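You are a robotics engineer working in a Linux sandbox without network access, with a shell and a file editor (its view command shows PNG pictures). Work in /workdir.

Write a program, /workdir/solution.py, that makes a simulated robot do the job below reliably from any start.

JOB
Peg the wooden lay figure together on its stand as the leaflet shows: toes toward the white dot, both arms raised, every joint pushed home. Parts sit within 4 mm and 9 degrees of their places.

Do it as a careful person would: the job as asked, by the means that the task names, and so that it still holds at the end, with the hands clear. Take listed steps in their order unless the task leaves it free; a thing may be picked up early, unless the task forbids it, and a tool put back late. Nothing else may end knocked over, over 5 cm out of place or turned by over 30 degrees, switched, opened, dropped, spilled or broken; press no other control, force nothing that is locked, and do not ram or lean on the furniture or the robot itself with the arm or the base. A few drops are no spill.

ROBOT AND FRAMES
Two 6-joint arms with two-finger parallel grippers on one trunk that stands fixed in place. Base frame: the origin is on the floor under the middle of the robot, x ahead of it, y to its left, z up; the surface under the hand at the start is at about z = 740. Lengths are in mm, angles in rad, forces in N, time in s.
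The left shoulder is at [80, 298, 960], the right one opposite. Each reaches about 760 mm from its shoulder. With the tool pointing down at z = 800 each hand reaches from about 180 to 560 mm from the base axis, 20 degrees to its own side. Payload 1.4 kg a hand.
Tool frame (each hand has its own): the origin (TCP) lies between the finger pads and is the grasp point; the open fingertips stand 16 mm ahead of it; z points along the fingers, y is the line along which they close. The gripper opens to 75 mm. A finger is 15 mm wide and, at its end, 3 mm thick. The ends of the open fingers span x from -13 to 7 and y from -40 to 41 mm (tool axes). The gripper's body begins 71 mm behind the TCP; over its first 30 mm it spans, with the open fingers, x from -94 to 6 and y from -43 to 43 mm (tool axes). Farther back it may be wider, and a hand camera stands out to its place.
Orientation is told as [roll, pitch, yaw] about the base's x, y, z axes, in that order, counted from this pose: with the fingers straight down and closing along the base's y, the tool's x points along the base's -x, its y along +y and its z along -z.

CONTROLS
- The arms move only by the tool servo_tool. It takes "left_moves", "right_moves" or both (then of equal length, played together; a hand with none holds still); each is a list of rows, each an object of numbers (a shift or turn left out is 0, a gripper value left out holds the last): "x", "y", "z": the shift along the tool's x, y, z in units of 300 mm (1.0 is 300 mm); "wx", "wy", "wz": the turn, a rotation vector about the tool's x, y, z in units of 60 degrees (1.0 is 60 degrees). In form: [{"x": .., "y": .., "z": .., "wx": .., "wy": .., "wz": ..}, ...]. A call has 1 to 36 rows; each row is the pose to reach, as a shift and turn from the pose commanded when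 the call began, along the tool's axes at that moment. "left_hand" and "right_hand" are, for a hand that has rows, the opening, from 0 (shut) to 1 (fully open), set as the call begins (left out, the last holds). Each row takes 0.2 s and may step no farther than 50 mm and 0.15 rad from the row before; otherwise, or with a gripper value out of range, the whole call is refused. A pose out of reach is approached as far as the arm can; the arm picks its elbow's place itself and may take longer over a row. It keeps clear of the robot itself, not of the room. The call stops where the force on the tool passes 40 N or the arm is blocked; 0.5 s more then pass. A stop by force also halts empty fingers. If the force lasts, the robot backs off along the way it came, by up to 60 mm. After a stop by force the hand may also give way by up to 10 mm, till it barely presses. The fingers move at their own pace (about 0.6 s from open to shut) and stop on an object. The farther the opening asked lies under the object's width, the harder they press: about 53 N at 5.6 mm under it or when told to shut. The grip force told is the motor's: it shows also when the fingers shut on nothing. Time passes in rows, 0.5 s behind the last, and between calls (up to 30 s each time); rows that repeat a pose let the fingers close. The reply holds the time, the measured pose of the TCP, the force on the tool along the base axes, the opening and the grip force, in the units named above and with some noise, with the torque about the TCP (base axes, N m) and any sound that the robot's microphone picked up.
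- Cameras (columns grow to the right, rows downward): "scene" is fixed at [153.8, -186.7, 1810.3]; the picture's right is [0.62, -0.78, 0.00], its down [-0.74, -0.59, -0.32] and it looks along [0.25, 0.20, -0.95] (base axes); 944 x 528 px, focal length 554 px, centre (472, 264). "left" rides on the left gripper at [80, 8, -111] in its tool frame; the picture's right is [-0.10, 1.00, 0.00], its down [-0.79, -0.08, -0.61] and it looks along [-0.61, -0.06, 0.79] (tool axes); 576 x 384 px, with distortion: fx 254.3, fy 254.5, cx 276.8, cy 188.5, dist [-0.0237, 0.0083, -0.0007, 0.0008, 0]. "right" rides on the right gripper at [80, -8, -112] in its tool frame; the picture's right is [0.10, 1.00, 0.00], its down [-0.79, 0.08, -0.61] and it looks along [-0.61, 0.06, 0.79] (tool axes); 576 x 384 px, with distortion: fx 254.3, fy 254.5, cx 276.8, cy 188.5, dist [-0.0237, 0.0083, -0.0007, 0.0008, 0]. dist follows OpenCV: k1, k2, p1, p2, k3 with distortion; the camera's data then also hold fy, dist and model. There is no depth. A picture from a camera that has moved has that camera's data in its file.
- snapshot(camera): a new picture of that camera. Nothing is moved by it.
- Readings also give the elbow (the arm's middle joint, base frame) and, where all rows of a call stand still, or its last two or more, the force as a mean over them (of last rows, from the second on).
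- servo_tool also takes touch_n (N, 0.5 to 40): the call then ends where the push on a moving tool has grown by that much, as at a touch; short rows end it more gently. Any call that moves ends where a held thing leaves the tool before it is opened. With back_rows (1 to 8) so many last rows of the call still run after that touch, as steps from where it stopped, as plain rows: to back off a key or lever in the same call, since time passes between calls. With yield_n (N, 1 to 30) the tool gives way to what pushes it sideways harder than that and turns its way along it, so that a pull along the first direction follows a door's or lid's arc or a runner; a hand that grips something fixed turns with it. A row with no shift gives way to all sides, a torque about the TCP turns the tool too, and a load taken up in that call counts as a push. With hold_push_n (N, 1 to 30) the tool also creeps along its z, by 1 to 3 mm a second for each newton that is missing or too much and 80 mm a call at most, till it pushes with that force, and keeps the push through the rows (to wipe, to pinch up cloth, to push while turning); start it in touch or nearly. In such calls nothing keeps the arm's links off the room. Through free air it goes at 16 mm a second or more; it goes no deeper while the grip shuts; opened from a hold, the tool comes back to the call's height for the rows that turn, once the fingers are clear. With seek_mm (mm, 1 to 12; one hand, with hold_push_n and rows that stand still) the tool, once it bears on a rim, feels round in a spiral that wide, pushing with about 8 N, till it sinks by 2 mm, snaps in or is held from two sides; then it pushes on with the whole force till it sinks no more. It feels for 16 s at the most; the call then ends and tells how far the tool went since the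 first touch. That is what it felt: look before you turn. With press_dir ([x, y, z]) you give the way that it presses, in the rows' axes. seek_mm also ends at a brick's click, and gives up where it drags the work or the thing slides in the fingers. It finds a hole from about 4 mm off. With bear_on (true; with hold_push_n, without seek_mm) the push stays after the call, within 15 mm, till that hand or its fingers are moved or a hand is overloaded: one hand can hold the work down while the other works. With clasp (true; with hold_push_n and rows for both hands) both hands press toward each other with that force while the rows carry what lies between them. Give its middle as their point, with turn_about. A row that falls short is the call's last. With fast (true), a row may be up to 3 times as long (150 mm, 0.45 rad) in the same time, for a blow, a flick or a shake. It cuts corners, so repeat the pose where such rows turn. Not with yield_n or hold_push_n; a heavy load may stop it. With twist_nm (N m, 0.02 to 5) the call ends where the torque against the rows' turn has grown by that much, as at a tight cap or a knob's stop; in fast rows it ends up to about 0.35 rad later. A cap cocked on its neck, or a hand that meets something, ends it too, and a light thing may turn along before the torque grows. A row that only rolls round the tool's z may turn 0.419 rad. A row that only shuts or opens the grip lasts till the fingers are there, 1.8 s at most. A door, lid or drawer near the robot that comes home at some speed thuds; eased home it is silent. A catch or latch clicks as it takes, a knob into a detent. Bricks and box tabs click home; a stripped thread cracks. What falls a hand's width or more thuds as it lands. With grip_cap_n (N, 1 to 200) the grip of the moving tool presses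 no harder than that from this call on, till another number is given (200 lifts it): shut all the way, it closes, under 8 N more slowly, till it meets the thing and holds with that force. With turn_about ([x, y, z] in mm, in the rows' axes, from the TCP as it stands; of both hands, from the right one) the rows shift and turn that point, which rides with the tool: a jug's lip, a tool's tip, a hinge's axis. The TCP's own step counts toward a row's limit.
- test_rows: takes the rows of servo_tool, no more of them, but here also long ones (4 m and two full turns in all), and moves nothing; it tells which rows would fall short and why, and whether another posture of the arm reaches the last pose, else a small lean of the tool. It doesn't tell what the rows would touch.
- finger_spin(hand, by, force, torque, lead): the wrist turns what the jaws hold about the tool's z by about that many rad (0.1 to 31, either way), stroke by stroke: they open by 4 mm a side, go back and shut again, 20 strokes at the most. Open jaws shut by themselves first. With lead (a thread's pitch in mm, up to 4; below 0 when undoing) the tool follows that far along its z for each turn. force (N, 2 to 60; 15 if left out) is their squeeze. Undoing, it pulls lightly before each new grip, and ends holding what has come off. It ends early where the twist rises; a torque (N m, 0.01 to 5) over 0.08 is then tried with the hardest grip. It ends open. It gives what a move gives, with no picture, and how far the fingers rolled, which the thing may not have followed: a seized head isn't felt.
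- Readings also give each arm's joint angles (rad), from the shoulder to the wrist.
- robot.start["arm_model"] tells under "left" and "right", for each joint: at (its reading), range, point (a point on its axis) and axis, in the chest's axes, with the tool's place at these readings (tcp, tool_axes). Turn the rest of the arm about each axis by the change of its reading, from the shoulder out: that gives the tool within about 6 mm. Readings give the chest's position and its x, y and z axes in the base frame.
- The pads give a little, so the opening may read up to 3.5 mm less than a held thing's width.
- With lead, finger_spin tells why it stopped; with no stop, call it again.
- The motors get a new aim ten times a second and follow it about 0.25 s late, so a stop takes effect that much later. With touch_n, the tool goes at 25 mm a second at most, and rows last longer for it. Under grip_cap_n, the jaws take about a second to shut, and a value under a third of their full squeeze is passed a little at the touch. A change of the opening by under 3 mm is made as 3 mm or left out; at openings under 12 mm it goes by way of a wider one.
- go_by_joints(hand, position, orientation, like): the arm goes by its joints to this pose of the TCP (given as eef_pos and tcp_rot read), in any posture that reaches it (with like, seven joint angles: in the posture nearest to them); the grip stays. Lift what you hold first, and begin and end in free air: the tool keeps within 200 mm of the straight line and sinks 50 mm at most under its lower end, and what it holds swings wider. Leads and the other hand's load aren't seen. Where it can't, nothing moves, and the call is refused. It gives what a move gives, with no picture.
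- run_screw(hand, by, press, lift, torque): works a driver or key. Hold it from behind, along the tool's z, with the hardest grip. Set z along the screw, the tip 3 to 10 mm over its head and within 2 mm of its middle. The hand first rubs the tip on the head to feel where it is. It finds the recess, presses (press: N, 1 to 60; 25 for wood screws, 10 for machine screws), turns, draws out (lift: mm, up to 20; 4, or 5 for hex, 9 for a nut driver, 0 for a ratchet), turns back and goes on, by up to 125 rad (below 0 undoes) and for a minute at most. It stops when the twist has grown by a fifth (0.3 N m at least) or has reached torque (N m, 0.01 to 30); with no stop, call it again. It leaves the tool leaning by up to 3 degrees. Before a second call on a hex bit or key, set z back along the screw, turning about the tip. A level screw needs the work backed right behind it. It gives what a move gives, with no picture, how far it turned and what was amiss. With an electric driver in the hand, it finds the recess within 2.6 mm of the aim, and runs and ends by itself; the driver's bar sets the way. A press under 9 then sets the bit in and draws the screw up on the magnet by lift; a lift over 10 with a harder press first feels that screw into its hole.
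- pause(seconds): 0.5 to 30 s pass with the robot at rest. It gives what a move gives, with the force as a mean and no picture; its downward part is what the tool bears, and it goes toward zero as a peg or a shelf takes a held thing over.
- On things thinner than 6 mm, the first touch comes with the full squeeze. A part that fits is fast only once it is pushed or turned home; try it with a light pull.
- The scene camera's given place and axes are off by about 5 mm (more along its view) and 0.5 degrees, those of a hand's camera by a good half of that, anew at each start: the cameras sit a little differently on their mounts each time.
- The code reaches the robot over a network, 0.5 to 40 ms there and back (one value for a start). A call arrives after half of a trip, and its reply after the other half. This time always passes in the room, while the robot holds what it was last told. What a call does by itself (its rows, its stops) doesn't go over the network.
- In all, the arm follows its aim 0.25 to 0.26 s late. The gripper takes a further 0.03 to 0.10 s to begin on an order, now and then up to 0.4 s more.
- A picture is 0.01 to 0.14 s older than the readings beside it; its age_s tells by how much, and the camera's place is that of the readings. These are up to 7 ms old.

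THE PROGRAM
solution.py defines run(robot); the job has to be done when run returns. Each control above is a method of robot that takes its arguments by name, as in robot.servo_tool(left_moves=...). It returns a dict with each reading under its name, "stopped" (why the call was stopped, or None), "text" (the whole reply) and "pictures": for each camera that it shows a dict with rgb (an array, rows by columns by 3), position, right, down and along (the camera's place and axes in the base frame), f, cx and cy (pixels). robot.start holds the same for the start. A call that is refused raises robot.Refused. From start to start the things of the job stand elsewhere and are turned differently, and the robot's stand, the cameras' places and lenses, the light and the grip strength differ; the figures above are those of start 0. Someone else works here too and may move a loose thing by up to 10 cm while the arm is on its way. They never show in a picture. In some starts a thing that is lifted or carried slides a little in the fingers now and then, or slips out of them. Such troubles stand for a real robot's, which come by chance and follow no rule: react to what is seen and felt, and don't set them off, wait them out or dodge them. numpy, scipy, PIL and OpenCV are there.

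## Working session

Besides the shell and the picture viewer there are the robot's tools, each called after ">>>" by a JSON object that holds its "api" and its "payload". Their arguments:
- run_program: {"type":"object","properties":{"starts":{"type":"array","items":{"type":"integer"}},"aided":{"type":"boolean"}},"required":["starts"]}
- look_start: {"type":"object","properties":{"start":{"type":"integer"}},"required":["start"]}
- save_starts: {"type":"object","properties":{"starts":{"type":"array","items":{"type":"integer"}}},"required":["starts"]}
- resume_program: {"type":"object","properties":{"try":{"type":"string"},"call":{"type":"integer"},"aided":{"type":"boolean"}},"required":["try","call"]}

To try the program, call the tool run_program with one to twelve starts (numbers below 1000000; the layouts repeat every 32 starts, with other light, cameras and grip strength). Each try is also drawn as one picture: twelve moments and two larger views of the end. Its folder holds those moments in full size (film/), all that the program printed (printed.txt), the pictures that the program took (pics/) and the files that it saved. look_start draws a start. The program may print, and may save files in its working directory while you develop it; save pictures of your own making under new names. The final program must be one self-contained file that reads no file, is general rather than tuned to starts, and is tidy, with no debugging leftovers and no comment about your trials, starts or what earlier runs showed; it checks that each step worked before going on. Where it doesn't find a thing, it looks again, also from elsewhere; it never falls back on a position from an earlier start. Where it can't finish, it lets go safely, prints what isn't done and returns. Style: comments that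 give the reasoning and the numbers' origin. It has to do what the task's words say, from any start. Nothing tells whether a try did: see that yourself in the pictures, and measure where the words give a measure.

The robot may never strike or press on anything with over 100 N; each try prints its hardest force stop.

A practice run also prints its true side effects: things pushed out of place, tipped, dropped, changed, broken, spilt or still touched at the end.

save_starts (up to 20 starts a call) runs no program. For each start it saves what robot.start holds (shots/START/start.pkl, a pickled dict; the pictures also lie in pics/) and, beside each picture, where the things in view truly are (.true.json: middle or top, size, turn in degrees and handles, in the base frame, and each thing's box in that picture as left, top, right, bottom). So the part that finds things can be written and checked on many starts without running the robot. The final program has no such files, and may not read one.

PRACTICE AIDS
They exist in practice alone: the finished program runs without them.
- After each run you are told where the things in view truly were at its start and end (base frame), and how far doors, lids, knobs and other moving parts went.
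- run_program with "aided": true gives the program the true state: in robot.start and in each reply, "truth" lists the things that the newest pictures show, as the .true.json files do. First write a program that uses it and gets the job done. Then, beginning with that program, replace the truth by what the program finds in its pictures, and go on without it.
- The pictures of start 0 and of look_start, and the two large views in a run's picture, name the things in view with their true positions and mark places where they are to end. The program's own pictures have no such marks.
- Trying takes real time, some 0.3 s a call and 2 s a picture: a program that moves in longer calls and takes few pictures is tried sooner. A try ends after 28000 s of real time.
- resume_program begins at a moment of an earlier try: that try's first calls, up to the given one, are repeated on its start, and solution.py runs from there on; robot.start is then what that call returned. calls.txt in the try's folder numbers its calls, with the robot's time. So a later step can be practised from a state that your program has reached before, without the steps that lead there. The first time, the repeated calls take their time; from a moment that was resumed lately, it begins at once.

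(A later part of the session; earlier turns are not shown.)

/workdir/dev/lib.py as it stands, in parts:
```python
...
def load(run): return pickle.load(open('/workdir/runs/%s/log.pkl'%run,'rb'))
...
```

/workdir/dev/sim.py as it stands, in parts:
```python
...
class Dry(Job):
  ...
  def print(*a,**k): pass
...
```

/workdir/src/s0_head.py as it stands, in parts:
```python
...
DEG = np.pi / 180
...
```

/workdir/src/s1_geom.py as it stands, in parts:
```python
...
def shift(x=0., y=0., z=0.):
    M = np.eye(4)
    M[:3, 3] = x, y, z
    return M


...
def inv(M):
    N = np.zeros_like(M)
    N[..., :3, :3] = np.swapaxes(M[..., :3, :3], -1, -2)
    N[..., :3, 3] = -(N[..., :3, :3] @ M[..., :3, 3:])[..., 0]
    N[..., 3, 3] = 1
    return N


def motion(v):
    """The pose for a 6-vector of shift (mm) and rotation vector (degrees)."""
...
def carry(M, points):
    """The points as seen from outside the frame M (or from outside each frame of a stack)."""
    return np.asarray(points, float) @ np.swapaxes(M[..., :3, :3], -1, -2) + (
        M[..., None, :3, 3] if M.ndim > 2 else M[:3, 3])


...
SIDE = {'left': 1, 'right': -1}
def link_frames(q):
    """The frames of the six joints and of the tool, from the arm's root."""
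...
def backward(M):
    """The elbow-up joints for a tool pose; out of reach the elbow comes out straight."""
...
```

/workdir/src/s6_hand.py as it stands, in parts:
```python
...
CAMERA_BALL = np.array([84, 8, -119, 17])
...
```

```bash
cd /workdir && cat dev/aid.py dev/sum.py dev/mk.sh dev/ed.py dev/rec.py dev/state.py; wc -l dev/*.py; nproc; free -m
```

```text
import traceback,resource
def deg(x): return round(float(x)/DEG)
_follow=Hand.follow
def follow(s,rows,*a,**k):
    _follow(s,rows,*a,**k);s.track=(s.cal.tool(s.joints)[:3,3]-s.cal.tool(rows[-1])[:3,3])
Hand.follow=follow
def nm(t): return t['name'][7:]
class Aid(Job):
    origin=None;step=None
    def seen(s,since=0):
        return list({(t['name'],tuple(t['centre'])):t for e in LOG[since:] for t in e['r'].get('truth',[]) if e['kind']!='start'}.values())
    def at(s): return 'call %d t %.0f'%(s.robot.n,next((e['r']['clock'] for e in LOG[::-1] if e['r'].get('clock') is not None),0))
    def show(s,r=100,c=(0,0),since=-2,only=None):
        if s.origin is not None: say('   truth',*['%s(%d %d %d y%d t%d)'%(nm(t)[:4],*np.round(np.array(t['centre'])-s.origin),t['yaw'],t['tilt']) for t in sorted(s.seen(since),key=lambda t:t['centre'][2]) if nm(t) in BYNAME and norm((np.array(t['centre'])-s.origin)[:2]-c[:2])<r and (only is None or nm(t) in only)])
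    def get_bearings(s):
        if RESUME: return
        Job.get_bearings(s);T=s.seen();b=[t for t in T if t['name']=='figure stand']
        if T: s.origin=np.array([*b[0]['centre'][:2],751.]) if b else np.r_[np.median([min((np.array(t['centre'])-b.centre for t in T if nm(t)==b.shape.name),key=lambda d:norm(d[:2]+s.hands[0].from_base[:2,3])) for b in s.loose if any(nm(t)==b.shape.name for t in T)],0)[:2].round(),751]
        say('origin',s.origin,len(s.loose),'stand',gap(turn(2,-np.pi/2),s.stand.pose),'%.2f'%s.stand.support,s.at())
    def take_stock(s,views):
        old=list(s.loose);m=[x.name for x in s.missing];n0=len(LOG);Job.take_stock(s,views);new=[b for b in s.loose if b not in old]
        say('STOCK',len(views),'views; wanted',m if len(m)<6 else len(m),'lost',[b.shape.name for b in old if b not in s.loose],'found',len(new),*['%s(%d %d t%d s%.2f)'%(b.shape.name[:4],*b.centre[:2],deg(b.tilt),b.support) for b in new if len(m)<6 or b.support<.8 or b.tilt>.1],s.at())
        if len(m)<6: s.show(2000,since=n0-3,only=m)
    def pick(s,part,leg):
        G=leg.grasp;say('PICK',part.shape.name,leg.hand.name,part.centre.round(),'pitch',deg(np.arctan2(-G[2,0],-G[2,2])),'w %.0f/%.0f'%(leg.width,leg.opening),'cost %.1f'%leg.cost,s.at());p0=part.pose
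        s.step=None
        try: r=Job.pick(s,part,leg)
        finally: flush('p%04d'%s.robot.n)
        if r: say('   width',leg.hand.width,'hold',gap(inv(leg.grasp),leg.hand.hold).round(1),'%.2f'%part.support)
        else: say('   not taken',gap(p0,part.pose).round(1),'%.2f'%part.support,part.points)
        if r and DROP and DROP(s,part): s.doom=leg.hand
        return r
    def sight_part(s,hand,part,learn):
        p0=part.pose;Job.sight_part(s,hand,part,learn);say('   sight',gap(p0,part.pose).round(1),'drift',gap(np.eye(4),hand.drift).round(1),'%.2f'%part.support,part.points);tile(s.view,part.centre,[part],'g%d'%s.robot.n)
        if not learn: s.show(25,part.centre)
    def look(s,*a,**k):
        s.view=Job.look(s,*a,**k);return s.view
    def measure_hold(s,h):
        p=h.hold;Job.measure_hold(s,h);say('   hold change',gap(p,h.hold).round(1),'%.2f'%h.held.support);s.show(30,h.held.centre);tile(s.view,h.held.centre,[h.held],'h%d'%s.robot.n)
    def put_down(s,h,pose):
        say('   put down at',pose[:3,3].round(),s.at())
        try: Job.put_down(s,h,pose)
        finally: flush('d%04d'%s.robot.n)
    def lay_aside(s,h): say('LAY');Job.lay_aside(s,h)
    def hand_over(s,leg):
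        say('   hand over; pitch',deg(np.arccos(-leg.relay.grasp[2,2])),s.at());s.step=None
        try: Job.hand_over(s,leg)
        finally: flush('o%04d'%s.robot.n)
        h=leg.relay.hand;say('   width',h.width,leg.relay.width,'hold',gap(inv(leg.relay.grasp),h.hold).round(1),'%.2f'%h.held.support)
    def seat(s,h,step,pose):
        s.step=step;s.twist=turn(2,gap(s.slot(step),pose)[5]*DEG);say('   SEAT',step,s.at())
        try: Job.seat(s,h,step,pose)
        finally: s.show(120);flush('s%04d_%02d'%(s.robot.n,step));s.step=None
    def observe(s,part,spread,arrived=(),earlier=()):
        if s.step is None:
            p0=part.pose;views=Job.observe(s,part,spread,arrived,earlier);say('     o',gap(p0,part.pose).round(1),'%.2f'%part.support)
            for v in views.values(): tile(v,part.centre,[part],'%d'%s.robot.n)
            return views
        par=s.seated.get(STEPS[s.step][1],s.stand);p0=par.pose;views=Job.observe(s,part,spread,arrived,earlier);h=[x for x in s.hands if x.held is part];sl=s.slot(s.step)
        T=[np.array(t['centre'])-s.origin-part.centre for t in s.seen(-2) if nm(t)==part.shape.name] if s.origin is not None else []
        say('     e',gap(sl,part.pose@inv(s.twist) if h else part.pose).round(1),'%.2f'%part.support,'par',gap(p0,par.pose).round(1),'%.2f'%par.support,*(('F',h[0].force.round(),'tell',[round(s.telling(v,part,sl[:3,3]+12*UP)) for v in (views[h[0]],views[s.other(h[0])])]) if h else ()),'2nd' if earlier else '','true-est',(min(T,key=norm)@sl[:3,:3]).round() if T else '')
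        for v in views.values(): tile(v,sl[:3,3]+[0,0,10],[part]+[b for b in s.figure if b is not part],'%d'%s.robot.n)
        return views
    def review(s):
        old=dict(s.seated);Job.review(s)
        say('AUDIT',s.at(),'unseated',[k for k in old if k not in s.seated],'loose',len(s.loose),*['%d:%s s%.2f'%(k,gap(s.slot(k),b.pose).round(1),b.support) for k,b in sorted(old.items()) if b.support<.65 or norm(gap(s.slot(k),b.pose)[:3])>1.5 or norm(gap(s.slot(k),b.pose)[3:])>4]);s.show(120,since=-4)
    def recover(s,t):
        say('TROUBLE',t,s.at(),*[h.pose[:3,3].round() for h in s.hands]);Job.recover(s,t)
    def advance(s):
        if len(s.seated)>=LAST: raise Done
        s.n=s.robot.n;s.view=None;dump(s,'call%04d.pkl'%s.n);Job.advance(s)
    doom=None
    def travel(s,hand,joints,opening=None):
        if s.doom is hand and hand.held:
            s.doom=None;q=hand.joints;f=RNG.uniform(.1,1);P=subdivide(s.space(hand).route(q,joints,hand.width,hand.load,10),10,.05);hand.follow(s.space(hand).paced(P[[0,int(f*(len(P)-1))]],hand.width,hand.load));say('FORCED DROP',hand.pose[:3,3].round());hand.set_opening(hand.width+8);s.robot.pause(seconds=1);hand.set_opening(0);raise Slipped('forced')
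        return Job.travel(s,hand,joints,opening)
    def verdict(s):
        if s.origin is None: return
        n0=len(LOG)
        for c in ('scene','left','right'): s.robot.snapshot(camera=c)
        T={(nm(t),tuple(t['centre'])):t for e in LOG[-16:] for t in e['r'].get('truth',[]) if nm(t) in BYNAME}.values();J=copy.copy(s);J.seated={};J.stand=Body(STAND,turn(2,-np.pi/2));bad=[];worst=np.zeros(2)
        for k,st in enumerate(STEPS):
            c=Body(st[0],J.slot(k)).centre;t=min((t for t in T if nm(t)==st[0].name),key=lambda t:norm(np.array(t['centre'])-s.origin-c),default=None)
            if t is None: bad.append('%d unseen'%k);continue
            d=np.array(t['centre'])-s.origin-c;yaw=wrap(t['yaw']*DEG-np.arctan2(J.slot(k)[1,0],J.slot(k)[0,0]),st[0].period)/DEG if st[0].period else 0
            worst=np.maximum(worst,[norm(d),max(abs(yaw),t['tilt'])])
            if norm(d)>3 or abs(yaw)>4 or t['tilt']>3: bad.append('%s%d %s y%.0f t%d'%(st[0].name,k,d.round(),yaw,t['tilt']))
        say('END verdict',worst.round(1),bad)
class Done(Exception): pass
RESUME=None;LAST=99;DROP=None;RNG=np.random.default_rng()
def run(robot):
    robot=Rec(robot)
    if RESUME: s=undump(RESUME,robot);robot.n=s.n;robot.last=robot.start
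    else: s=Aid(robot)
    try:
        try: s.assemble()
        except Trouble as e: say('TROUBLE giving up',e)
        if len(s.seated)==17: s.verdict()
        s.finish()
    except Done: pass
    except Exception:
        say(traceback.format_exc());print('crash')
    say('END',len(s.seated),s.at(),'cpu %.0f'%time.process_time(),'MB',resource.getrusage(0).ru_maxrss//1024);save()
import sys,re,glob
# one line per pick/seat; with -q only what is unusual
quiet='-q' in sys.argv
for run in [r for a in sys.argv[1:] if a!='-q' for r in sorted(glob.glob('/workdir/runs/%s'%(a if '_' in a else a+'_*')))]:
    print('==',run.split('/')[-1]);line='';tries=0
    def out():
        global line,tries
        if line and (not quiet or tries>1 or 'not taken' in line or 'hand over' in line): print(line)
        line='';tries=0
    for l in open(run+'/out.txt'):
        l=re.sub(r'\s+',' ',l).replace('[ ','[').replace(' ]',']').replace('. ',' ').replace('.]',']').strip()
        if l.startswith('PICK'):
            out();m=re.match(r'PICK (\w+).* (left|right) .*pitch (-?\d+) w (\d+).*call (\d+)',l);line='%s %s%s p%s w%s'%(m[5],m[1][:5],m[2][0].upper(),m[3],m[4])
        elif l.startswith('width'): line+=' '+l.replace('width ','=').replace('hold ','')
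        elif l.startswith('SEAT'): line+=' S%s:'%l.split()[1];first=True
        elif l.startswith('e '):
            v=[float(x) for x in re.match(r'e \[(.*?)\]',l)[1].split()]
            if first: first=False;tries=1;continue
            line+=(' 2nd' if '2nd' in l else '')+(' %.1f,%.1f,%.0f'%tuple(v[:3]) if 'F' in l else ' | %.1f,%.1f,%.1f'%tuple(v[:3]));tries+=.15
            tries=tries if line.count(',')>12 else 1
        elif l.startswith(('put down','hand over','not taken')): line+=' '+l[:(9 if l[0]!='n' else 60)]
        elif l.startswith(('TROUBLE','END','STOCK','Trace','AUDIT','LAY','FORCED')) or 'Error' in l:
            tries+=2*l.startswith('TROUBLE');out();print(l[:260])
    out()
#!/bin/bash
cd /workdir; (echo "import os;os.environ['OMP_NUM_THREADS']='1';os.environ['OPENBLAS_NUM_THREADS']='1'"; cat src/s*.py; for f in "$@"; do cat dev/$f.py; echo; done) > solution.py
mkdir -p /tmp/imp; cd /tmp/imp; python3 -c "exec(compile(open('/workdir/solution.py').read(),'solution.py','exec')); print('import ok')"
def sub(f,a,b,n=1):
    import glob
    f=glob.glob('/workdir/src/%s_*.py'%f)[0] if '/' not in f else f
    s=open(f).read();assert s.count(a)>=1,(f,a);assert n==0 or s.count(a)==n,(f,a,s.count(a));open(f,'w').write(s.replace(a,b))
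import pickle,time
LOG=[]
class Rec:
    """records every call"""
    def __init__(s,robot):
        s._r=robot;s.start=robot.start;s.Refused=robot.Refused;s.n=0;s.tag='';LOG.append(dict(kind='start',r=robot.start))
    def __getattr__(s,name):
        def call(**kw):
            t=time.time();r=getattr(s._r,name)(**kw);s.n+=1;s.last=r
            LOG.append(dict(kind=name,kw=kw,r={k:v for k,v in r.items() if k!="pictures"},n=s.n,real=time.time()-t,tag=s.tag));return r
        return call
def save(): pickle.dump(LOG,open('log.pkl','wb'))
OUT=open('out.txt','w')
def say(*a): print(*a,file=OUT,flush=True)
np.set_printoptions(precision=2,suppress=True,linewidth=170)
def extra(r): return [l for l in r['text'].split('\n') if not l.startswith(('clock','left_','right_','chest','stops so','left joints','right joints'))]
import io
class _P(pickle.Pickler):
    def persistent_id(s,o):
        if isinstance(o,Rec): return ('robot',)
        if isinstance(o,Shape): return ('jaws',)+o.key if o.name=='gripper' else ('shape',o.name)
        if isinstance(o,type) and o.__name__ in globals() and globals()[o.__name__] is o and o.__module__ not in('numpy','builtins') and not o.__module__.startswith('scipy'): return ('class',o.__name__)
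    def reducer_override(s,o):
        if isinstance(o,(Bench,Hand,Calibration,Body,View)):
            d=dict(o.__dict__)
            if isinstance(o,View): d['cache']={}
            return (copyreg._reconstructor,(type(o),object,None),d)
        return NotImplemented
import copyreg
def dump(obj,name):
    with open(name,'wb') as f: _P(f).dump(obj)
def undump(name,robot):
    class U(pickle.Unpickler):
        def persistent_load(s,p):
            if p[0]=='robot': return robot
            if p[0]=='jaws': return jaw_shape(*p[1:])
            if p[0]=='shape': return {x.name:x for x in SHAPES+[STAND]}[p[1]]
            return globals()[p[1]]
    return U(open(name,'rb')).load()

_js=jaw_shape
def jaw_shape(*k):
    x=_js(*k);x.key=k;return x
   15 dev/a2.py
  103 dev/aid.py
   15 dev/b1.py
   56 dev/cal0.py
   51 dev/cal1.py
    6 dev/cal2.py
    0 dev/cfg.py
   15 dev/dbg.py
   14 dev/det.py
   28 dev/e1.py
   32 dev/e2.py
   32 dev/e3.py
   29 dev/e4.py
   29 dev/e5.py
  115 dev/e6.py
   23 dev/e7.py
  148 dev/e8.py
   16 dev/e9.py
    4 dev/ed.py
   62 dev/exp_base.py
   12 dev/f0.py
   41 dev/fing.py
   42 dev/kin.py
   47 dev/lib.py
   17 dev/offline.py
   20 dev/pinfit.py
    7 dev/q1.py
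   16 dev/rec.py
  112 dev/shapefit.py
   58 dev/sim.py
   27 dev/state.py
   12 dev/stiff.py
   24 dev/sum.py
    6 dev/surv.py
   11 dev/t10.py
   18 dev/t11.py
   21 dev/t3.py
   15 dev/t4.py
   17 dev/t5.py
   14 dev/t6.py
   19 dev/t7.py
   10 dev/t8.py
   12 dev/t9.py
   18 dev/tiles.py
   31 dev/vis0.py
   56 dev/xbase.py
 1476 total
2
               total        used        free      shared  buff/cache   available
Mem:            3984         306        3719          13         165        3677
Swap:              0           0           0
```

```bash
cd /workdir && cat dev/lib.py dev/offline.py dev/sim.py dev/t11.py dev/tiles.py | cut -c1-260; tail -5 runs/019_start5/out.txt | cut -c1-200; ls runs/019_start5 | head
```

```text
import os,sys,glob,pickle,time
os.environ['OMP_NUM_THREADS']='1';os.environ['OPENBLAS_NUM_THREADS']='1'
for f in sorted(glob.glob('/workdir/src/s*.py')): exec(compile(open(f).read(),f,'exec'))
np.set_printoptions(precision=2,suppress=True,linewidth=170)
def load(run): return pickle.load(open('/workdir/runs/%s/log.pkl'%run,'rb'))
def sheet(ims,n,name='a',f=1):
    ims=[cv2.resize(i,None,fx=f,fy=f,interpolation=cv2.INTER_CUBIC if f>1 else cv2.INTER_AREA) if f!=1 else i for i in ims]
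    H=max(i.shape[0] for i in ims);W=max(i.shape[1] for i in ims)
    ims=[cv2.copyMakeBorder(i if i.ndim==3 else np.dstack([i]*3),0,H-i.shape[0],0,W-i.shape[1],0) for i in ims]
    while len(ims)%n: ims.append(ims[0]*0)
    cv2.imwrite('/workdir/v/%s.png'%name,np.vstack([np.hstack(ims[i:i+n]) for i in range(0,len(ims),n)])[...,::-1])
def views(run):
    D=pickle.load(open('/workdir/runs/%s/views.pkl'%run,'rb'));out=[]
    for d in D['views']:
        v=View.__new__(View);v.__dict__.update(d);v.cache={};out.append(v)
    D['views']=out;return D
def tpose(D,t):
    st=[u for u in D['truth'] if u['name']=='figure board'][0]
    return np.array(t['centre'])-[st['centre'][0]+60,st['centre'][1],751]
def crop(v,c,r,n=300):
    """upright virtual pinhole view toward c, half width r mm"""
    eye=v.pose[:3,3];d=c-eye;L=norm(d);d=d/L;right=unit(np.cross(d,UP));down=np.cross(d,right)
    g=(np.arange(n)-(n-1)/2)/(n/2)*r;P=c+g[None,:,None]*right+g[:,None,None]*down
    uv=v.project(P).astype(np.float32)
    return cv2.remap(v.rgb,uv[...,0],uv[...,1],cv2.INTER_CUBIC),(lambda Q:(lambda q:np.stack([q@right,q@down],-1)/(q@d)[...,None]*L/r*(n/2)+(n-1)/2)(Q-eye))

def recal(run):
    D=views(run)
    for n in SIDE:
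        c=Calibration(SIDE[n]);c.mount=D['cal'][n]['mount'];vs=[v for v in D['views'] if v.name==n]
        for v in vs:
            c.place(v);v.ev=match_pins(v,6 if len(c.evidence)<2 else 4)
            if v.ev: c.learn(v.reading,v.ev)
        for v in vs:
            c.place(v)
            if v.ev: apply_evidence(v,v.ev)
        print(n,len(c.evidence),len(vs),c.x);D['cal'][n]=c.__dict__
    for v in D['views']: v.cache={}
    D['views']=[v.__dict__ for v in D['views']];pickle.dump(D,open('/workdir/runs/%s/views.pkl'%run,'wb'))

class _U(pickle.Unpickler):
    def persistent_load(s,p):
        if p[0]=='robot': return None
        if p[0]=='jaws': return jaw_shape(*p[1:])
        if p[0]=='shape': return {x.name:x for x in SHAPES+[STAND]}[p[1]]
        return globals().get(p[1],Bench)
def undump(f): return _U(open('/workdir/runs/'+f,'rb')).load()
exec(open('/workdir/dev/lib.py').read())
import json
def things(s):
    seen={}
    for c in ['scene','left','right']:
        for t in json.load(open('/workdir/shots/%d/pics/000_%s.true.json'%(s,c)))['things']: seen[(t['name'],tuple(t['centre']))]=t
    return list(seen.values())
class FakeRobot:
    start=pickle.load(open('/workdir/shots/0/start.pkl','rb'))
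def fake_hands(sx,sy):
    H=[Hand(FakeRobot,n) for n in SIDE]
    for h in H: h.cal.first_root=shift(60-sx,300*h.side-sy,960-751)
    return H
def slot_poses():
    F=turn(2,-np.pi/2);P=[]
    for sh,par,off,yaw in STEPS: P.append((F if par is None else P[par])@shift(*off)@turn(2,yaw))
    return F,P
"""kinematic dry run of the planning with perfect sight"""
exec(open('/workdir/dev/offline.py').read())
import resource
CEN={'foot':(0,-14,16.5),'arm':(26.2,0,14.5)};BYNAME={s.name:s for s in SHAPES}
STANDS={0:(508,80),1:(610,80),2:(560,80),3:(560,80),8:(560,80),4:(460,80),5:(410,-70),6:(410,80),7:(500,-20),9:(460,30),10:(560,-120),11:(560,-20),14:(560,-20),12:(510,80),15:(510,80),13:(510,20)}
class R:
    start=FakeRobot.start
class DHand(Hand):
    rows=0
    def follow(s,rows,opening=None,learn=0):
        DHand.rows+=len(rows)+3.5;s.reading=s.plan_motors(np.array(rows))[1]
        if opening is not None: s.width=opening
    def set_opening(s,o): DHand.rows+=5;s.width=o or s.want-1.5
class Dry(Job):
    def look(s,h,picture=None,learn=True):
        v=copy.copy(h.lens);v.pose=h.pose@h.cal.mount;o=s.other(h)
        v.own_jaws = [Body(jaw_shape(round(h.width), False), inv(h.cal.mount))];v.other_jaws = [Body(jaw_shape(round(o.width), True), o.pose)];return v
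    def grip(s,hand,part,leg):
        G=leg.grasp;hand.want=leg.width;s.log.append('%s%s%.0f%s'%(part.shape.name[:4],hand.name[0].upper(),np.degrees(np.arctan2(-G[2,0],-G[2,2])),'p' if leg.width<7 else ''));Job.grip(s,hand,part,leg)
    def put_down(s,h,b):
        s.log[-1]+='(down)';p=h.held;Job.put_down(s,h,b)
        if p not in s.loose: 
            s.log[-1]+='(tip)';c=p.centre;a=unit(np.cross(UP,b[:3,2]));p.pose=motion(np.r_[0,0,0,a*20])@b;p.pose=shift(*(c-p.centre)[:2],-carry(p.pose,p.shape.corners)[:,2].min())@p.pose;s.loose.append(p)
    def lay_aside(s,h): 
        s.log[-1]+='(LAY)';p=h.held;Job.lay_aside(s,h);p.pose=shift(*s.last_seen[0][:2])@p.shape.rests[-1];s.loose.append(p)
    def hand_over(s,leg): s.log[-1]+='(over)';return Job.hand_over(s,leg)
    def observe(s,part,spread,arrived=(),earlier=()):
        if earlier: s.log[-1]+='(2nd)'
        return Job.observe(s,part,spread,arrived,earlier)
    def get_bearings(s): pass
    def search(s): raise SystemExit
    def recover(s,t): s.log.append('\n   !!%s\n'%t);Job.recover(s,t)
def fit(bodies,*a,**k):
    for b in bodies: b.support=1
def scene(n,o=None,seed=None):
    o=np.array([*(STANDS[n] if o is None else o),751.]);o0=np.array([*STANDS[n],751.])
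    s=Dry(R);s.log=[];s.hands=[DHand(R,x) for x in SIDE]
    for h in s.hands: h.cal.first_root=shift(60-o[0],300*h.side-o[1],209);h.reading=h.plan_motors(s.parking(h)[None])[1]
    if os.path.exists('/workdir/dev/found%d.pkl'%n):
        F,L=pickle.load(open('/workdir/dev/found%d.pkl'%n,'rb'));s.leaflet=leaflet_box(L);s.loose=[Body(BYNAME[a],b,c) for a,b,c in F];return s,o
    s.leaflet=leaflet_box(LEAFLET)
    for t in things(n):
        if t['name'][7:] in BYNAME:
            sh=BYNAME[t['name'][7:]];c=np.array(t['centre'])-o0
            s.loose.append(Body(sh,shift(c[0],c[1],ground(c))@turn(2,t['yaw']*DEG)@sh.rests[t['tilt']>60]))
    rng=np.random.default_rng(n)
    while s.missing:
        c=rng.uniform([-200,-350],[80,350]);sh=s.missing[0]
        if min(norm(p.centre[:2]-c) for p in s.loose)>60 and norm(c)>120: s.loose.append(Body(sh,shift(*c)@turn(2,c[0])@sh.rests[0]))
    return s,o
if __name__=='__main__':
  _p=print
  def print(*a,**k): pass
  for n in map(int,sys.argv[1:]):
    s,o=scene(n);t=time.time();DHand.rows=0
    try: s.assemble();s.finish()
    except SystemExit: pass
    _p(n,o[:2],'n',len(s.seated),'cpu %.0f robot %.0f MB %d'%(time.time()-t,DHand.rows*.2,resource.getrusage(0).ru_maxrss//1024),' '.join(s.log),flush=True)
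import sys
exec(open('/workdir/dev/sim.py').read().split("if __name__")[0])
class Stop(Exception): pass
def upto(n):
    s,o=scene(n)
    def rec(t): raise Stop(t)
    s.recover=rec;s.snap=None
    adv=s.advance
    def advance(): s.keep=list(s.loose);adv()
    s.advance=advance
    try: s.assemble()
    except Stop as e: print(n,' '.join(s.log),e);import traceback;s.tb=e.args[0].__traceback__
    return s
def frames(tb):
    d={}
    while tb: d[tb.tb_frame.f_code.co_name]=tb.tb_frame.f_locals;tb=tb.tb_next
    return d
def desc(T): return 'at %s z %s y %s'%(T[:3,3].round(),T[:3,2].round(2),T[:3,1].round(2))
CEN={'foot':(0,-14,16.5),'arm':(26.2,0,14.5)}
BYNAME={s.name:s for s in SHAPES+[STAND]}
def crop(v,c,r,n=300):
    eye=v.pose[:3,3];d=c-eye;L=norm(d);d=d/L;right=unit(np.cross(d,UP));down=np.cross(d,right)
    g=(np.arange(n)-(n-1)/2)/(n/2)*r;P=c+g[None,:,None]*right+g[:,None,None]*down
    uv=v.project(P).astype(np.float32)
    return cv2.remap(v.rgb,uv[...,0],uv[...,1],cv2.INTER_CUBIC),(lambda Q:(lambda q:np.stack([q@right,q@down],-1)/(q@d)[...,None]*L/r*(n/2)+(n-1)/2)(Q-eye))
STRIP=[]
def tile(v,c,bodies,text,r=50,n=220):
    im,pr=crop(v,c,r,n)
    for b in bodies:
        if not v.shows(b.centre,b.shape.radius): continue
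        for q in pr(carry(b.pose,visible_outline(v,b,bodies,5)[0])): cv2.circle(im,tuple(np.round(q*16).astype(int).tolist()),9,(0,255,0),-1,cv2.LINE_AA,4)
    cv2.putText(im,text,(3,14),0,.45,(255,255,0),1);STRIP.append(im)
def flush(name,n=6):
    if not STRIP: return
    while len(STRIP)%n: STRIP.append(STRIP[0]*0)
    cv2.imwrite(name+'.jpg',np.vstack([np.hstack(STRIP[i:i+n]) for i in range(0,len(STRIP),n)])[...,::-1]);STRIP.clear()
TROUBLE giving up the right arm out of reach
END 0 call 46 t 54 cpu 3 MB 179
calls.txt
film
film.png
log.pkl
out.txt
pics
printed.txt
solution.py
```

```bash
cd /workdir && cat > /tmp/a.py <<'E'
exec(open('/workdir/dev/lib.py').read())
L=load('019_start5')
for e in L[-12:]:
    r=e['r'];print(e.get('n'),e['kind'],[ (k,len(v) if isinstance(v,list) else v) for k,v in e.get('kw',{}).items()],r.get('stopped'),np.round(np.array(r.get('right_joint angles',[0]))/DEG),r.get('right_eef_pos'))
    if 'out of reach' in r.get('text',''): print(r['text'][:900])
E
python3 /tmp/a.py
```

```text
35 snapshot [('camera', 'right')] None [0.] None
36 servo_tool [('right_moves', 8), ('right_hand', 1.0)] None [ 22.  19.   0.  96.  46. 101.  40.] [434.5, -154.5, 917.9]
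37 snapshot [('camera', 'right')] None [0.] None
38 servo_tool [('right_moves', 12), ('right_hand', 1.0)] None [ 19.   8.   0. 108.  54.  83. -28.] [347.8, -198.4, 922.6]
39 snapshot [('camera', 'right')] None [0.] None
40 servo_tool [('right_moves', 5), ('right_hand', 1.0)] None [41. 19.  0. 97. 72. 90. -8.] [271.1, -125.7, 924.9]
41 snapshot [('camera', 'right')] None [0.] None
42 servo_tool [('right_moves', 7), ('right_hand', 1.0)] None [-10. -20.   0. 139.  50.  67. -62.] [264.8, -304.8, 901.9]
43 snapshot [('camera', 'right')] None [0.] None
44 servo_tool [('right_moves', 12), ('right_hand', 1.0)] None [ -0. -34.   0. 148.  35.  84. -13.] [267.5, -291.7, 905.8]
clock: 51.6
left_eef_pos: [250.2, 386.5, 1001.6]
left_tcp_rot: [-0.011, -0.189, 0.335]
left_force: [-0.6, -0.3, 0.4]
left_torque: [0.04, -0.01, 0.04]
left_grip_width: 75.0
left_finger_force: 0.1
left_joint angles: [-0.429, -0.241, 0.0, 1.936, 1.262, 1.543, -0.093]
left_elbow: [21.0, 282.0, 1216.0]
right_eef_pos: [267.5, -291.7, 905.8]
right_tcp_rot: [-0.023, -0.553, 0.255]
right_force: [0.4, -0.9, 1.3]
right_torque: [0.01, 0.04, 0.04]
right_grip_width: 75.0
right_finger_force: 0.0
right_joint angles: [-0.003, -0.595, 0.0, 2.585, 0.609, 1.459, -0.222]
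right_elbow: [-67.9, -299.1, 1179.0]
right hand out of reach, approached as far as the arm can: row 9 (row 9: the arm would meet the robot's body; short by 2.0 mm and 0.052 rad)
right joints allow a turn about the tool's z of: [0.0, -1.92]
chest position: [0.1, -0.1, 959.7]
chest axes: [[1.0, 0.0, 0.0], [0.0, 1.0, 0.0], [0.0, 0.0, 1.0]]
45 go_by_joints [('hand', 'right'), ('position', 3), ('orientation', 3), ('like', 7)] None [ -0. -34.   0. 148.  35.  84. -12.] [267.9, -291.5, 906.0]
46 servo_tool [('right_moves', 7)] None [-25. -13.   0. 111.  68.  88.  -1.] [268.9, -389.6, 1002.2]
```

```bash
cd /workdir && cat > /tmp/a.py <<'E'
exec(open('/workdir/dev/lib.py').read())
import glob,re
# all out-of-reach replies in all runs
for run in sorted(glob.glob('/workdir/runs/01[5-9]_*')):
    try: L=load(run.split('/')[-1])
    except Exception as e: continue
    for i,e in enumerate(L):
        t=e['r'].get('text','')
        if 'out of reach' in t: print(run[-12:],e.get('n'),[l for l in t.split('\n') if 'out of reach' in l][0][:200])
L=load('019_start5')
prev=[e for e in L if e.get('n')==42][0];e=[e for e in L if e.get('n')==44][0]
def told(r,n='right'):
    M=shift(*r[n+'_eef_pos']);M[:3,:3]=Rotation.from_euler('xyz',r[n+'_tcp_rot']).as_matrix()@np.diag([-1,1,-1]);return M
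M=told(prev['r']);base=shift(60,-300,960)
for k,row in enumerate(e['kw']['right_moves']):
    T=M@motion(np.array([row[a] for a in('x','y','z','wx','wy','wz')])*[300,300,300,60,60,60]);q=backward(inv(base)@T)
    print(k+1,T[:3,3].round(),(q/DEG).round(),'cam',carry(T,CAMERA_BALL[:3]*[1,-1,1]).round(),'wrist',(base@link_frames(q)[4])[:3,3].round())
E
python3 /tmp/a.py
```

```text
s/019_start5 44 right hand out of reach, approached as far as the arm can: row 9 (row 9: the arm would meet the robot's body; short by 2.0 mm and 0.052 rad)
1 [ 262. -307.  901.] [ -9. -21. 140.  48. -20. -55.] cam [ 185. -406.  975.] wrist [ 243. -328. 1071.]
2 [ 261. -306.  901.] [ -7. -23. 141.  46. -18. -49.] cam [ 176. -398.  976.] wrist [ 240. -323. 1071.]
3 [ 261. -305.  901.] [ -6. -25. 142.  44. -16. -43.] cam [ 168. -389.  976.] wrist [ 237. -319. 1071.]
4 [ 261. -304.  901.] [ -5. -26. 143.  43. -14. -38.] cam [ 161. -380.  975.] wrist [ 234. -316. 1071.]
5 [ 262. -302.  902.] [ -4. -28. 144.  41. -12. -32.] cam [ 154. -370.  973.] wrist [ 231. -312. 1071.]
6 [ 263. -300.  902.] [ -3. -30. 145.  39. -10. -26.] cam [ 148. -359.  971.] wrist [ 228. -309. 1070.]
7 [ 264. -298.  903.] [ -2. -31. 146.  38.  -8. -20.] cam [ 144. -347.  968.] wrist [ 224. -305. 1070.]
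8 [ 266. -296.  904.] [ -1. -33. 148.  36.  -6. -14.] cam [ 140. -335.  965.] wrist [ 221. -302. 1070.]
9 [ 269. -293.  905.] [  1. -35. 149.  34.  -4.  -8.] cam [ 137. -321.  961.] wrist [ 217. -298. 1069.]
10 [ 272. -289.  907.] [  2. -37. 150.  32.  -1.  -1.] cam [ 136. -306.  957.] wrist [ 213. -295. 1069.]
11 [ 276. -286.  910.] [  3. -39. 151.  30.   1.   6.] cam [ 136. -290.  952.] wrist [ 209. -291. 1068.]
12 [ 276. -286.  910.] [  3. -39. 151.  30.   1.   6.] cam [ 136. -290.  952.] wrist [ 209. -291. 1068.]
```

```bash
cd /workdir && python3 dev/sum.py 019_start0 | cut -c1-330 | head -40
```

```text
== 019_start0
STOCK 22 views; wanted 17 lost [] found 17 call 43 t 50
43 footL p60 w6 =4.5 [-0.2 0.3 0.2 0.4 0.7 -1.4] 0.75 S1: -1.0,1.5,12 -0.5,0.2,13 0.1,0.2,5 | -0.2,0.1,-1.6
71 footL p0 w18 =17.8 [-0.2 0.4 0.2 -2.1 0.3 0.1] 0.76 put down 
87 footR p52 w6 =4.5 [-0.7 0.4 1 -0 0.3 3] 0.74 S0: 1.3,-1.7,12 2nd 1.2,-2.0,12 1.8,-0.5,12 2.0,-1.3,14 0.7,2.1,14 0.7,-1.8,12 -1.3,-0.2,9 -0.9,0.2,9 -2.2,0.7,7 | -1.0,0.4,-0.7
132 shinR p60 w21 =19.9 [-6.8 -2.1 -0.3 -3.6 10.9 0.4] 0.66 S2: 0.1,-1.7,14 -0.6,-0.5,13 0.3,0.6,18 0.1,3.3,12 0.4,0.8,16 -0.2,4.2,12 1.1,-1.0,14 2nd 0.9,-0.4,14 0.9,0.2,4 | -0.1,-0.2,0.4
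179 shinL p52 w19 =17.5 [-2.8 -0.8 -1.8 -1 2.6 -0.1] 0.82 S3: 0.7,-0.4,15 -1.4,-0.5,13 -0.3,0.2,6 | 0.2,-0.1,0.2
206 thighR p45 w26 =24.4 [-4.2 -1.9 -0.9 0.3 4.1 0.2] 0.90 S4: -0.6,-2.8,16 1.1,-2.0,12 1.2,0.1,14 0.5,-0.1,7 | 0.0,-0.2,0.4
236 thighL p45 w26 =24.4 [1.3 0.7 1.8 2.4 0.3 0] 0.88 S5: 0.4,-1.4,15 -1.2,0.8,15 -0.4,0.3,14 -0.4,0.2,8 | -0.3,0.3,0.2
266 pelviR p52 w67 =65.7 [-0.4 0.7 0.1 0.9 0.2 1.1] 0.84 S6: 1.5,-0.6,20 1.1,-1.5,18 -0.5,-2.0,22 0.2,-2.1,21 0.6,-2.0,20 -0.4,-0.3,13 | -0.4,0.7,-0.2
302 waistR p45 w31 =28.8 [-1.4 0.6 -0.3 0.4 1.7 -0.1] 0.92 S7: -1.1,-1.7,16 -0.3,1.4,21 1.4,-0.7,14 0.5,-0.3,14 0.1,-0.1,7 | 0.1,0.1,0.1
334 torsoL p52 w38
TROUBLE the left arm stopped in row 4 (left hand): the held thing left the tool; the commanded pose is now the measured one call 341 t 451 [-173 369 91] [-13 -26 279]
LAY
AUDIT call 360 t 494 unseated [] loose 8
STOCK 4 views; wanted ['torso'] lost [] found 1 tors(-188 34 t85 s0.87) call 378 t 534
378 torsoL p82 w6
TROUBLE the torso has left the left hand call 386 t 550 [-157 15 65] [-245 -461 243]
AUDIT call 401 t 578 unseated [] loose 8 0:[0.2 -0.7 -1.3 -1.2 0 -1.5] s0.83
STOCK 4 views; wanted ['torso'] lost [] found 1 tors(-180 33 t85 s0.94) call 418 t 615
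418 torsoL p82 w6 =4.8 [-0.5 -0.8 -0.4 -0.3 0.4 -0.2] 0.83 S8: 0.2,-0.5,13 -0.1,-0.3,5 | 0.8,-0.0,0.5
442 neckL p45 w16 =14.8 [-1.6 0.5 -1 0.1 1.4 0] 0.78 S9: -0.1,0.2,15 -0.4,0.3,9 | 0.3,0.2,-0.6
465 headR p52 w33 =31.2 [-1.1 1 2.9 3.9 -0.7 0.7] 0.84 S10: 5.1,9.9,12 2.9,5.6,16 4.1,2.9,13 -0.2,3.3,25 0.4,-0.5,11 4.1,3.6,4 | 0.2,-0.2,-0.5
501 armL p52 w22 =20.7 [2.6 0.4 -0.7 -0.1 -0.4 -0.8] 0.86 S12: 0.2,-0.6,15 2nd 0.2,-0.9,15 0.6,-1.7,20 0.1,-0.9,14 0.3,0.3,16 -0.6,0.3,8 | -0.2,-0.1,-0.6
537 armR p52 w22 =20.4 [1.8 3.1 3.7 -1.1 -0.4 -7.7] 0.89 S11: -1.4,6.0,16 2nd -1.6,4.6,16 9.8,4.5,13 4.0,5.4,15 6.1,6.3,15 6.4,4.9,19 4.0,3.8,14 1.5,2.9,13 2nd 1.1,0.8,14 6.9,3.6,15 6.1,2.1,15 5.5,6.1,17 4.7,3.7,15 3.6,2.7,15 0.8,4.1,15 2nd 0.5,4.3,16 5.4,4.1,15 8.4,4.0,15 5.3,4.5,16 5.0,4.1,17 2.3,3.6,15 1.9,3.6,15 2nd 2.2,2.7,
TROUBLE the right arm does not reach call 671 t 878 [-99 -23 293] [5 -44 298]
LAY
STOCK 4 views; wanted ['arm'] lost [] found 1 arm(-204 -31 t2 s0.86) call 686 t 917
686 armL p0 w22 =20.4 [2 -2.8 4.4 -8 0.3 0.6] 0.79 hand over =17.4 20.8 [-1.3 -1.4 10.7 2.8 3.7 1.4] 0.39 S11: 5.3,6.8,15 2nd 3.2,7.1,14 3.4,7.5,15 2.5,5.7,18 3.6,2.5,20 4.2,3.7,17 0.8,3.4,15 3.4,1.8,17 2nd 3.1,1.5,17 4.1,1.5,18 4.5,5.8,17 4.9,4.8,17 4.5,2.8,18 -2.9,2.8,14 4.1,1.5,18 2nd 4.4,1.2,18 4.7,2.7,17 4.2,3.7,17 4.7,3.1,
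TROUBLE the arm does not show in its place call 805 t 1038 [-57 -42 312] [-1 -131 315]
AUDIT call 825 t 1078 unseated [11] loose 4 0:[-0 -0.7 -1.6 -0.9 0.2 -1.4] s0.00 1:[-0.3 -0.1 -1 -0.3 0 -0.5] s0.00 2:[-0.1 0.2 0.7 1.2 -0.1 -0] s0.00 3:[-0.1 -0.2 -0.2 0.1 -0.2 0] s0.00 4:[-0 0.1 -0.3 -0.1 0.2 -0.1] s0.00 5:[0.1 0.3 -0.2 -0.1 -0.2 0.3] s0.55 
STOCK 4 views; wanted ['arm'] lost [] found 1 arm(109 -263 t15 s0.66) call 841 t 1116
841 armR p68 w6 not taken [-0.5 0.5 0.4 1.1 0.2 1.8] 0.44 111
STOCK 4 views; wanted ['arm'] lost [] found 1 arm(115 -262 t112 s0.84) call 858 t 1153
TROUBLE no grasp gets the arm to its place call 858 t 1153 [-253 311 250] [64 -264 139]
STOCK 4 views; wanted ['arm'] lost [] found 1 arm(116 -262 t114 s0.73) call 872 t 1184
TROUBLE no grasp gets the arm to its place call 872 t 1184 [13 -184 122] [72 -361 147]
STOCK 4 views; wanted ['arm'] lost [] found 1 arm(117 -264 t113 s0.73) call 888 t 1223
TROUBLE no grasp gets the arm to its place call 888 t 1223 [10 -184 121] [71 -358 146]
STOCK 4 views; wanted ['arm'] lost [] found 1 arm(112 -263 t133 s0.89) call 903 t 1258
```

```bash
cd /workdir && cat > dev/trk.py <<'E'
exec(open('/workdir/dev/lib.py').read())
def told(r,n):
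    M=shift(*r[n+'_eef_pos']);M[:3,:3]=Rotation.from_euler('xyz',r[n+'_tcp_rot']).as_matrix()@np.diag([-1,1,-1]);return M
def moves(run):
    """yields (entry, hand, commanded joints per row, read joints before, read joints after, commanded pose, told pose)"""
    L=load(run);st=L[0]['r'];cmd={n:told(st,n) for n in SIDE};base={n:shift(60,300*SIDE[n],960) for n in SIDE}
    def rq(r,n):
        a,s=r[n+'_joint angles'],-SIDE[n];return np.array([s*a[0],a[1],a[3],a[4],s*(a[5]-np.pi/2),s*a[6]])
    last={n:rq(st,n) for n in SIDE}
    for e in L[1:]:
        r=e['r']
        if e['kind']=='go_by_joints': n=e['kw']['hand'];cmd[n]=told(r,n);last[n]=rq(r,n)
        if e['kind']!='servo_tool': continue
        for n in SIDE:
            if n+'_moves' in e['kw']:
                rows=np.array([[row[a] for a in('x','y','z','wx','wy','wz')] for row in e['kw'][n+'_moves']])*[300,300,300,60,60,60]
                T=cmd[n]@motion(rows);Q=backward(inv(base[n])@T);q=rq(r,n)
                yield e,n,np.r_[backward(inv(base[n])@cmd[n])[None],Q],last[n],q,T[-1],told(r,n)
                cmd[n]=told(r,n) if 'pose is now the measured' in r['text'] else T[-1];last[n]=q
if __name__=='__main__':
    run,a,b=sys.argv[1],int(sys.argv[2]),int(sys.argv[3])
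    np.set_printoptions(precision=2,suppress=True,linewidth=200)
    for e,n,Q,q0,q,T,M in moves(run):
        if a<=e['n']<=b and (len(sys.argv)<5 or n==sys.argv[4]): print(e['n'],n[0],len(Q)-1,'q',(q/DEG).round(),'dcmd',((Q[-1]-Q[0])/DEG).round(1),'q-cmd',((q-Q[-1])/DEG).round(2),'pos',(M[:3,3]-T[:3,3]).round(1),'F',np.round(e['r'][n+'_force']))
E
python3 dev/trk.py 019_start0 470 580 right | cut -c1-220
```

```text
470 r 3 q [ -2.  32. 135. -41. -19. -14.] dcmd [ 0.7  3.1 -0.7 -2.7 -0.4 -0.2] q-cmd [-0.06  0.56  0.47 -1.13  1.3   0.84] pos [-1.5 -3.5 -4.2] F [-2.  1.  1.]
471 r 1 q [ -2.  32. 135. -41. -19. -14.] dcmd [0. 0. 0. 0. 0. 0.] q-cmd [-0.06  0.67  0.47 -1.36  1.3   0.95] pos [-0.7 -3.3 -4. ] F [-1.  0.  1.]
472 r 4 q [ -2.  25. 135. -35. -18. -14.] dcmd [-0.1 -7.3 -0.3  7.2  1.2  0.8] q-cmd [-0.09  1.06  0.47 -1.9   0.51  0.27] pos [ 0.3 -2.2 -5. ] F [-0.  0. -1.]
475 r 20 q [40. 43. 28. 52. -2. -3.] dcmd [  42.1   18.8 -106.2   85.8   16.6   10.9] q-cmd [-0.47  0.81 -0.48 -0.52  0.65  0.21] pos [ 7.8 -2.4 -3.3] F [-2. -2. -2.]
479 r 5 q [40. 40. 37. 48. -2. -3.] dcmd [-0.2 -4.   8.8 -5.4 -0.3 -0.2] q-cmd [-0.68  1.11 -0.15  0.1   0.27 -0.14] pos [ 6.8 -4.  -9.1] F [5. 4. 3.]
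482 r 5 q [40. 38. 39. 46. -2. -4.] dcmd [ 0.6 -1.8  3.  -1.5  0.2 -0.4] q-cmd [-0.62  1.24 -0.82  0.15  0.55 -0.28] pos [ 7.7 -3.2 -7.6] F [ 0. -1. -3.]
485 r 5 q [40. 38. 39. 47. -2. -4.] dcmd [ 0.1  0.3 -0.7  0.9 -0.4  0. ] q-cmd [-0.57  1.08 -0.24  0.17  0.53 -0.01] pos [ 7.4 -4.  -9.5] F [4. 4. 2.]
488 r 5 q [41. 38. 37. 47. -2. -4.] dcmd [ 0.4  0.2 -0.6  0.4  0.3 -0.1] q-cmd [-0.65  0.97 -1.36 -0.36  0.44 -0.1 ] pos [ 8.8 -2.2  0.1] F [ 1. -0.  1.]
491 r 5 q [41. 38. 39. 47. -2. -3.] dcmd [ 0.  -0.1  0.9 -0.1 -0.1  0.2] q-cmd [-0.58  1.19 -0.71  0.21  0.58  0.19] pos [ 7.  -2.9 -7.8] F [4. 4. 2.]
494 r 3 q [40. 36. 45. 43. -2. -3.] dcmd [-0.6 -2.5  6.2 -4.2  0.6  0.1] q-cmd [-0.52  1.1  -0.4   0.24  0.31  0.05] pos [ 5.2 -2.8 -8.6] F [4. 3. 2.]
497 r 4 q [41. 34. 50. 39. -1. -3.] dcmd [ 0.6 -2.   5.3 -3.8  0.3  0. ] q-cmd [-0.68  1.31 -0.92 -0.17  0.16  0.13] pos [ 8.1 -1.7 -5.7] F [5. 3. 3.]
498 r 1 q [41. 34. 51. 39. -1. -3.] dcmd [-0.  0. -0.  0. -0. -0.] q-cmd [-0.68  1.25 -0.35 -0.29  0.16  0.13] pos [ 7.5 -2.5 -8.3] F [5. 3. 2.]
499 r 7 q [40. 34. 39. 51. -1. -3.] dcmd [ -0.7   1.  -12.1  12.4  -0.   -0. ] q-cmd [-0.51  0.66 -0.41 -0.91  0.55  0.18] pos [ 8.  -1.4 -1. ] F [-3. -3. -3.]
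510 r 20 q [-24. -16. 113.  67.  -2.  -3.] dcmd [-65.4 -48.3  72.5  16.1  -1.2  -0.5] q-cmd [ 0.5  -0.93  1.57 -1.02  0.82  1.36] pos [-1.8  1.5 -3.7] F [ 2. -1.  0.]
512 r 22 q [ 62.  17. 101. -13.  46.  16.] dcmd [ 87.2  30.1  -9.5 -80.4  48.2  19.9] q-cmd [-0.74  1.41 -0.75  0.01  0.26 -0.45] pos [ 7.2 -1.3 -6.8] F [-2. -4. -1.]
518 r 15 q [ 37.   8. 102.  -1. -15.  -4.] dcmd [-24.7  -8.8   0.3  13.2 -61.7 -21.1] q-cmd [-0.43  0.85  0.02 -1.71  1.59  1.04] pos [ 9.7 -1.7 -1.6] F [-2. -2. -2.]
538 r 13 q [ -4.   6. 155. -25. -40. -34.] dcmd [-42.6  -1.8  51.7 -22.8 -25.4 -31.4] q-cmd [ 0.64  1.03  1.18 -3.14  2.02  2.67] pos [-1.7  0.  -6.7] F [ 2. -0. -1.]
540 r 5 q [  1.  20. 154. -41. -37. -31.] dcmd [  4.9  14.   -0.8 -15.5   4.1   4.3] q-cmd [ 0.44  1.41  0.83 -2.91  0.93  1.18] pos [-1.4  0.7 -5. ] F [-1. -1.  2.]
542 r 3 q [  1.  24. 153. -42. -36. -30.] dcmd [ 1.1  3.8 -1.3 -1.2  0.7  0.4] q-cmd [ 0.35  1.11  0.7  -2.99  0.86  1.33] pos [ 0.2  0.9 -3.1] F [-1.  0.  2.]
543 r 1 q [  1.  24. 153. -42. -36. -30.] dcmd [0. 0. 0. 0. 0. 0.] q-cmd [ 0.35  1.34  0.7  -3.33  0.92  1.33] pos [ 0.6  0.7 -3.4] F [-1. -1.  4.]
544 r 4 q [  2.  14. 152. -33. -35. -30.] dcmd [  0.3 -10.1  -0.2   8.5   0.7   1.1] q-cmd [ 0.34  1.31  0.6  -2.97  0.85  0.84] pos [ 1.3  0.5 -3.9] F [ 1.  0. -2.]
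546 r 18 q [ 28.  38.  46.  52. -42. -39.] dcmd [  26.9   26.  -107.5   84.8   -6.4   -8.2] q-cmd [-0.56 -0.35  1.34 -2.47  0.28  0.36] pos [ 7.5 -2.  -0.4] F [-4. -3. -2.]
550 r 5 q [ 29.  44.  37.  57. -40. -39.] dcmd [ 1.   4.8 -8.6  5.1  1.8 -0.3] q-cmd [-0.43  0.32  1.11 -2.06  0.33  0.42] pos [ 7.5 -1.  -6.1] F [6. 2. 2.]
556 r 6 q [ 28.  36.  53.  45. -41. -35.] dcmd [ -1.1  -8.4  17.  -13.3  -1.7   3.5] q-cmd [-0.51  0.68  0.41 -0.87  1.51  0.42] pos [ 8.3 -4.5 -8.2] F [5. 2. 3.]
559 r 5 q [ 28.  38.  48.  48. -41. -36.] dcmd [ 0.5  2.4 -5.2  3.9  0.9 -0.5] q-cmd [-0.51  0.65  0.61 -1.57  0.94  0.63] pos [ 8.7 -2.6 -7.6] F [-0.  0. -1.]
562 r 5 q [ 28.  38.  48.  49. -41. -36.] dcmd [-0.2 -0.2  0.6 -0.3 -0.6 -0.2] q-cmd [-0.44  1.01 -0.18 -1.    1.28  0.48] pos [ 9.8 -3.2 -7.1] F [4. 3. 2.]
565 r 5 q [ 28.  37.  48.  48. -41. -36.] dcmd [ 0.2  0.5 -1.1  0.9  0.3 -0.4] q-cmd [-0.44 -0.26  1.53 -2.14  1.1   0.45] pos [ 7.8 -3.4 -4.1] F [-4. -1. -2.]
568 r 7 q [ 29.  38.  49.  47. -41. -36.] dcmd [ 1.   1.2  0.8 -0.5  1.  -0.3] q-cmd [-0.79 -0.79  1.21 -3.38  0.17  0.79] pos [10.5 -3.6  6.3] F [-5. -5.  4.]
571 r 4 q [ 29.  39.  47.  48. -40. -35.] dcmd [ 0.3  0.5 -2.9  1.2  0.4  1.9] q-cmd [-0.5  -0.59  1.94 -2.93  0.36  0.38] pos [ 7.3 -2.4 -0.8] F [-5. -3. -2.]
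572 r 5 q [ 29.  38.  48.  48. -40. -35.] dcmd [-0.7 -1.6  2.4 -1.8 -0.2 -0. ] q-cmd [-0.4   0.48  0.92 -1.35  0.96  0.39] pos [ 7.6 -3.4 -8.2] F [4. 3. 2.]
578 r 5 q [ 28.  40.  45.  51. -41. -37.] dcmd [-0.8  2.2 -4.3  3.8 -1.4 -2.8] q-cmd [-0.37 -0.2   1.87 -2.01  1.32  0.81] pos [ 7.3 -4.3 -7.6] F [ 0.  0. -2.]
```

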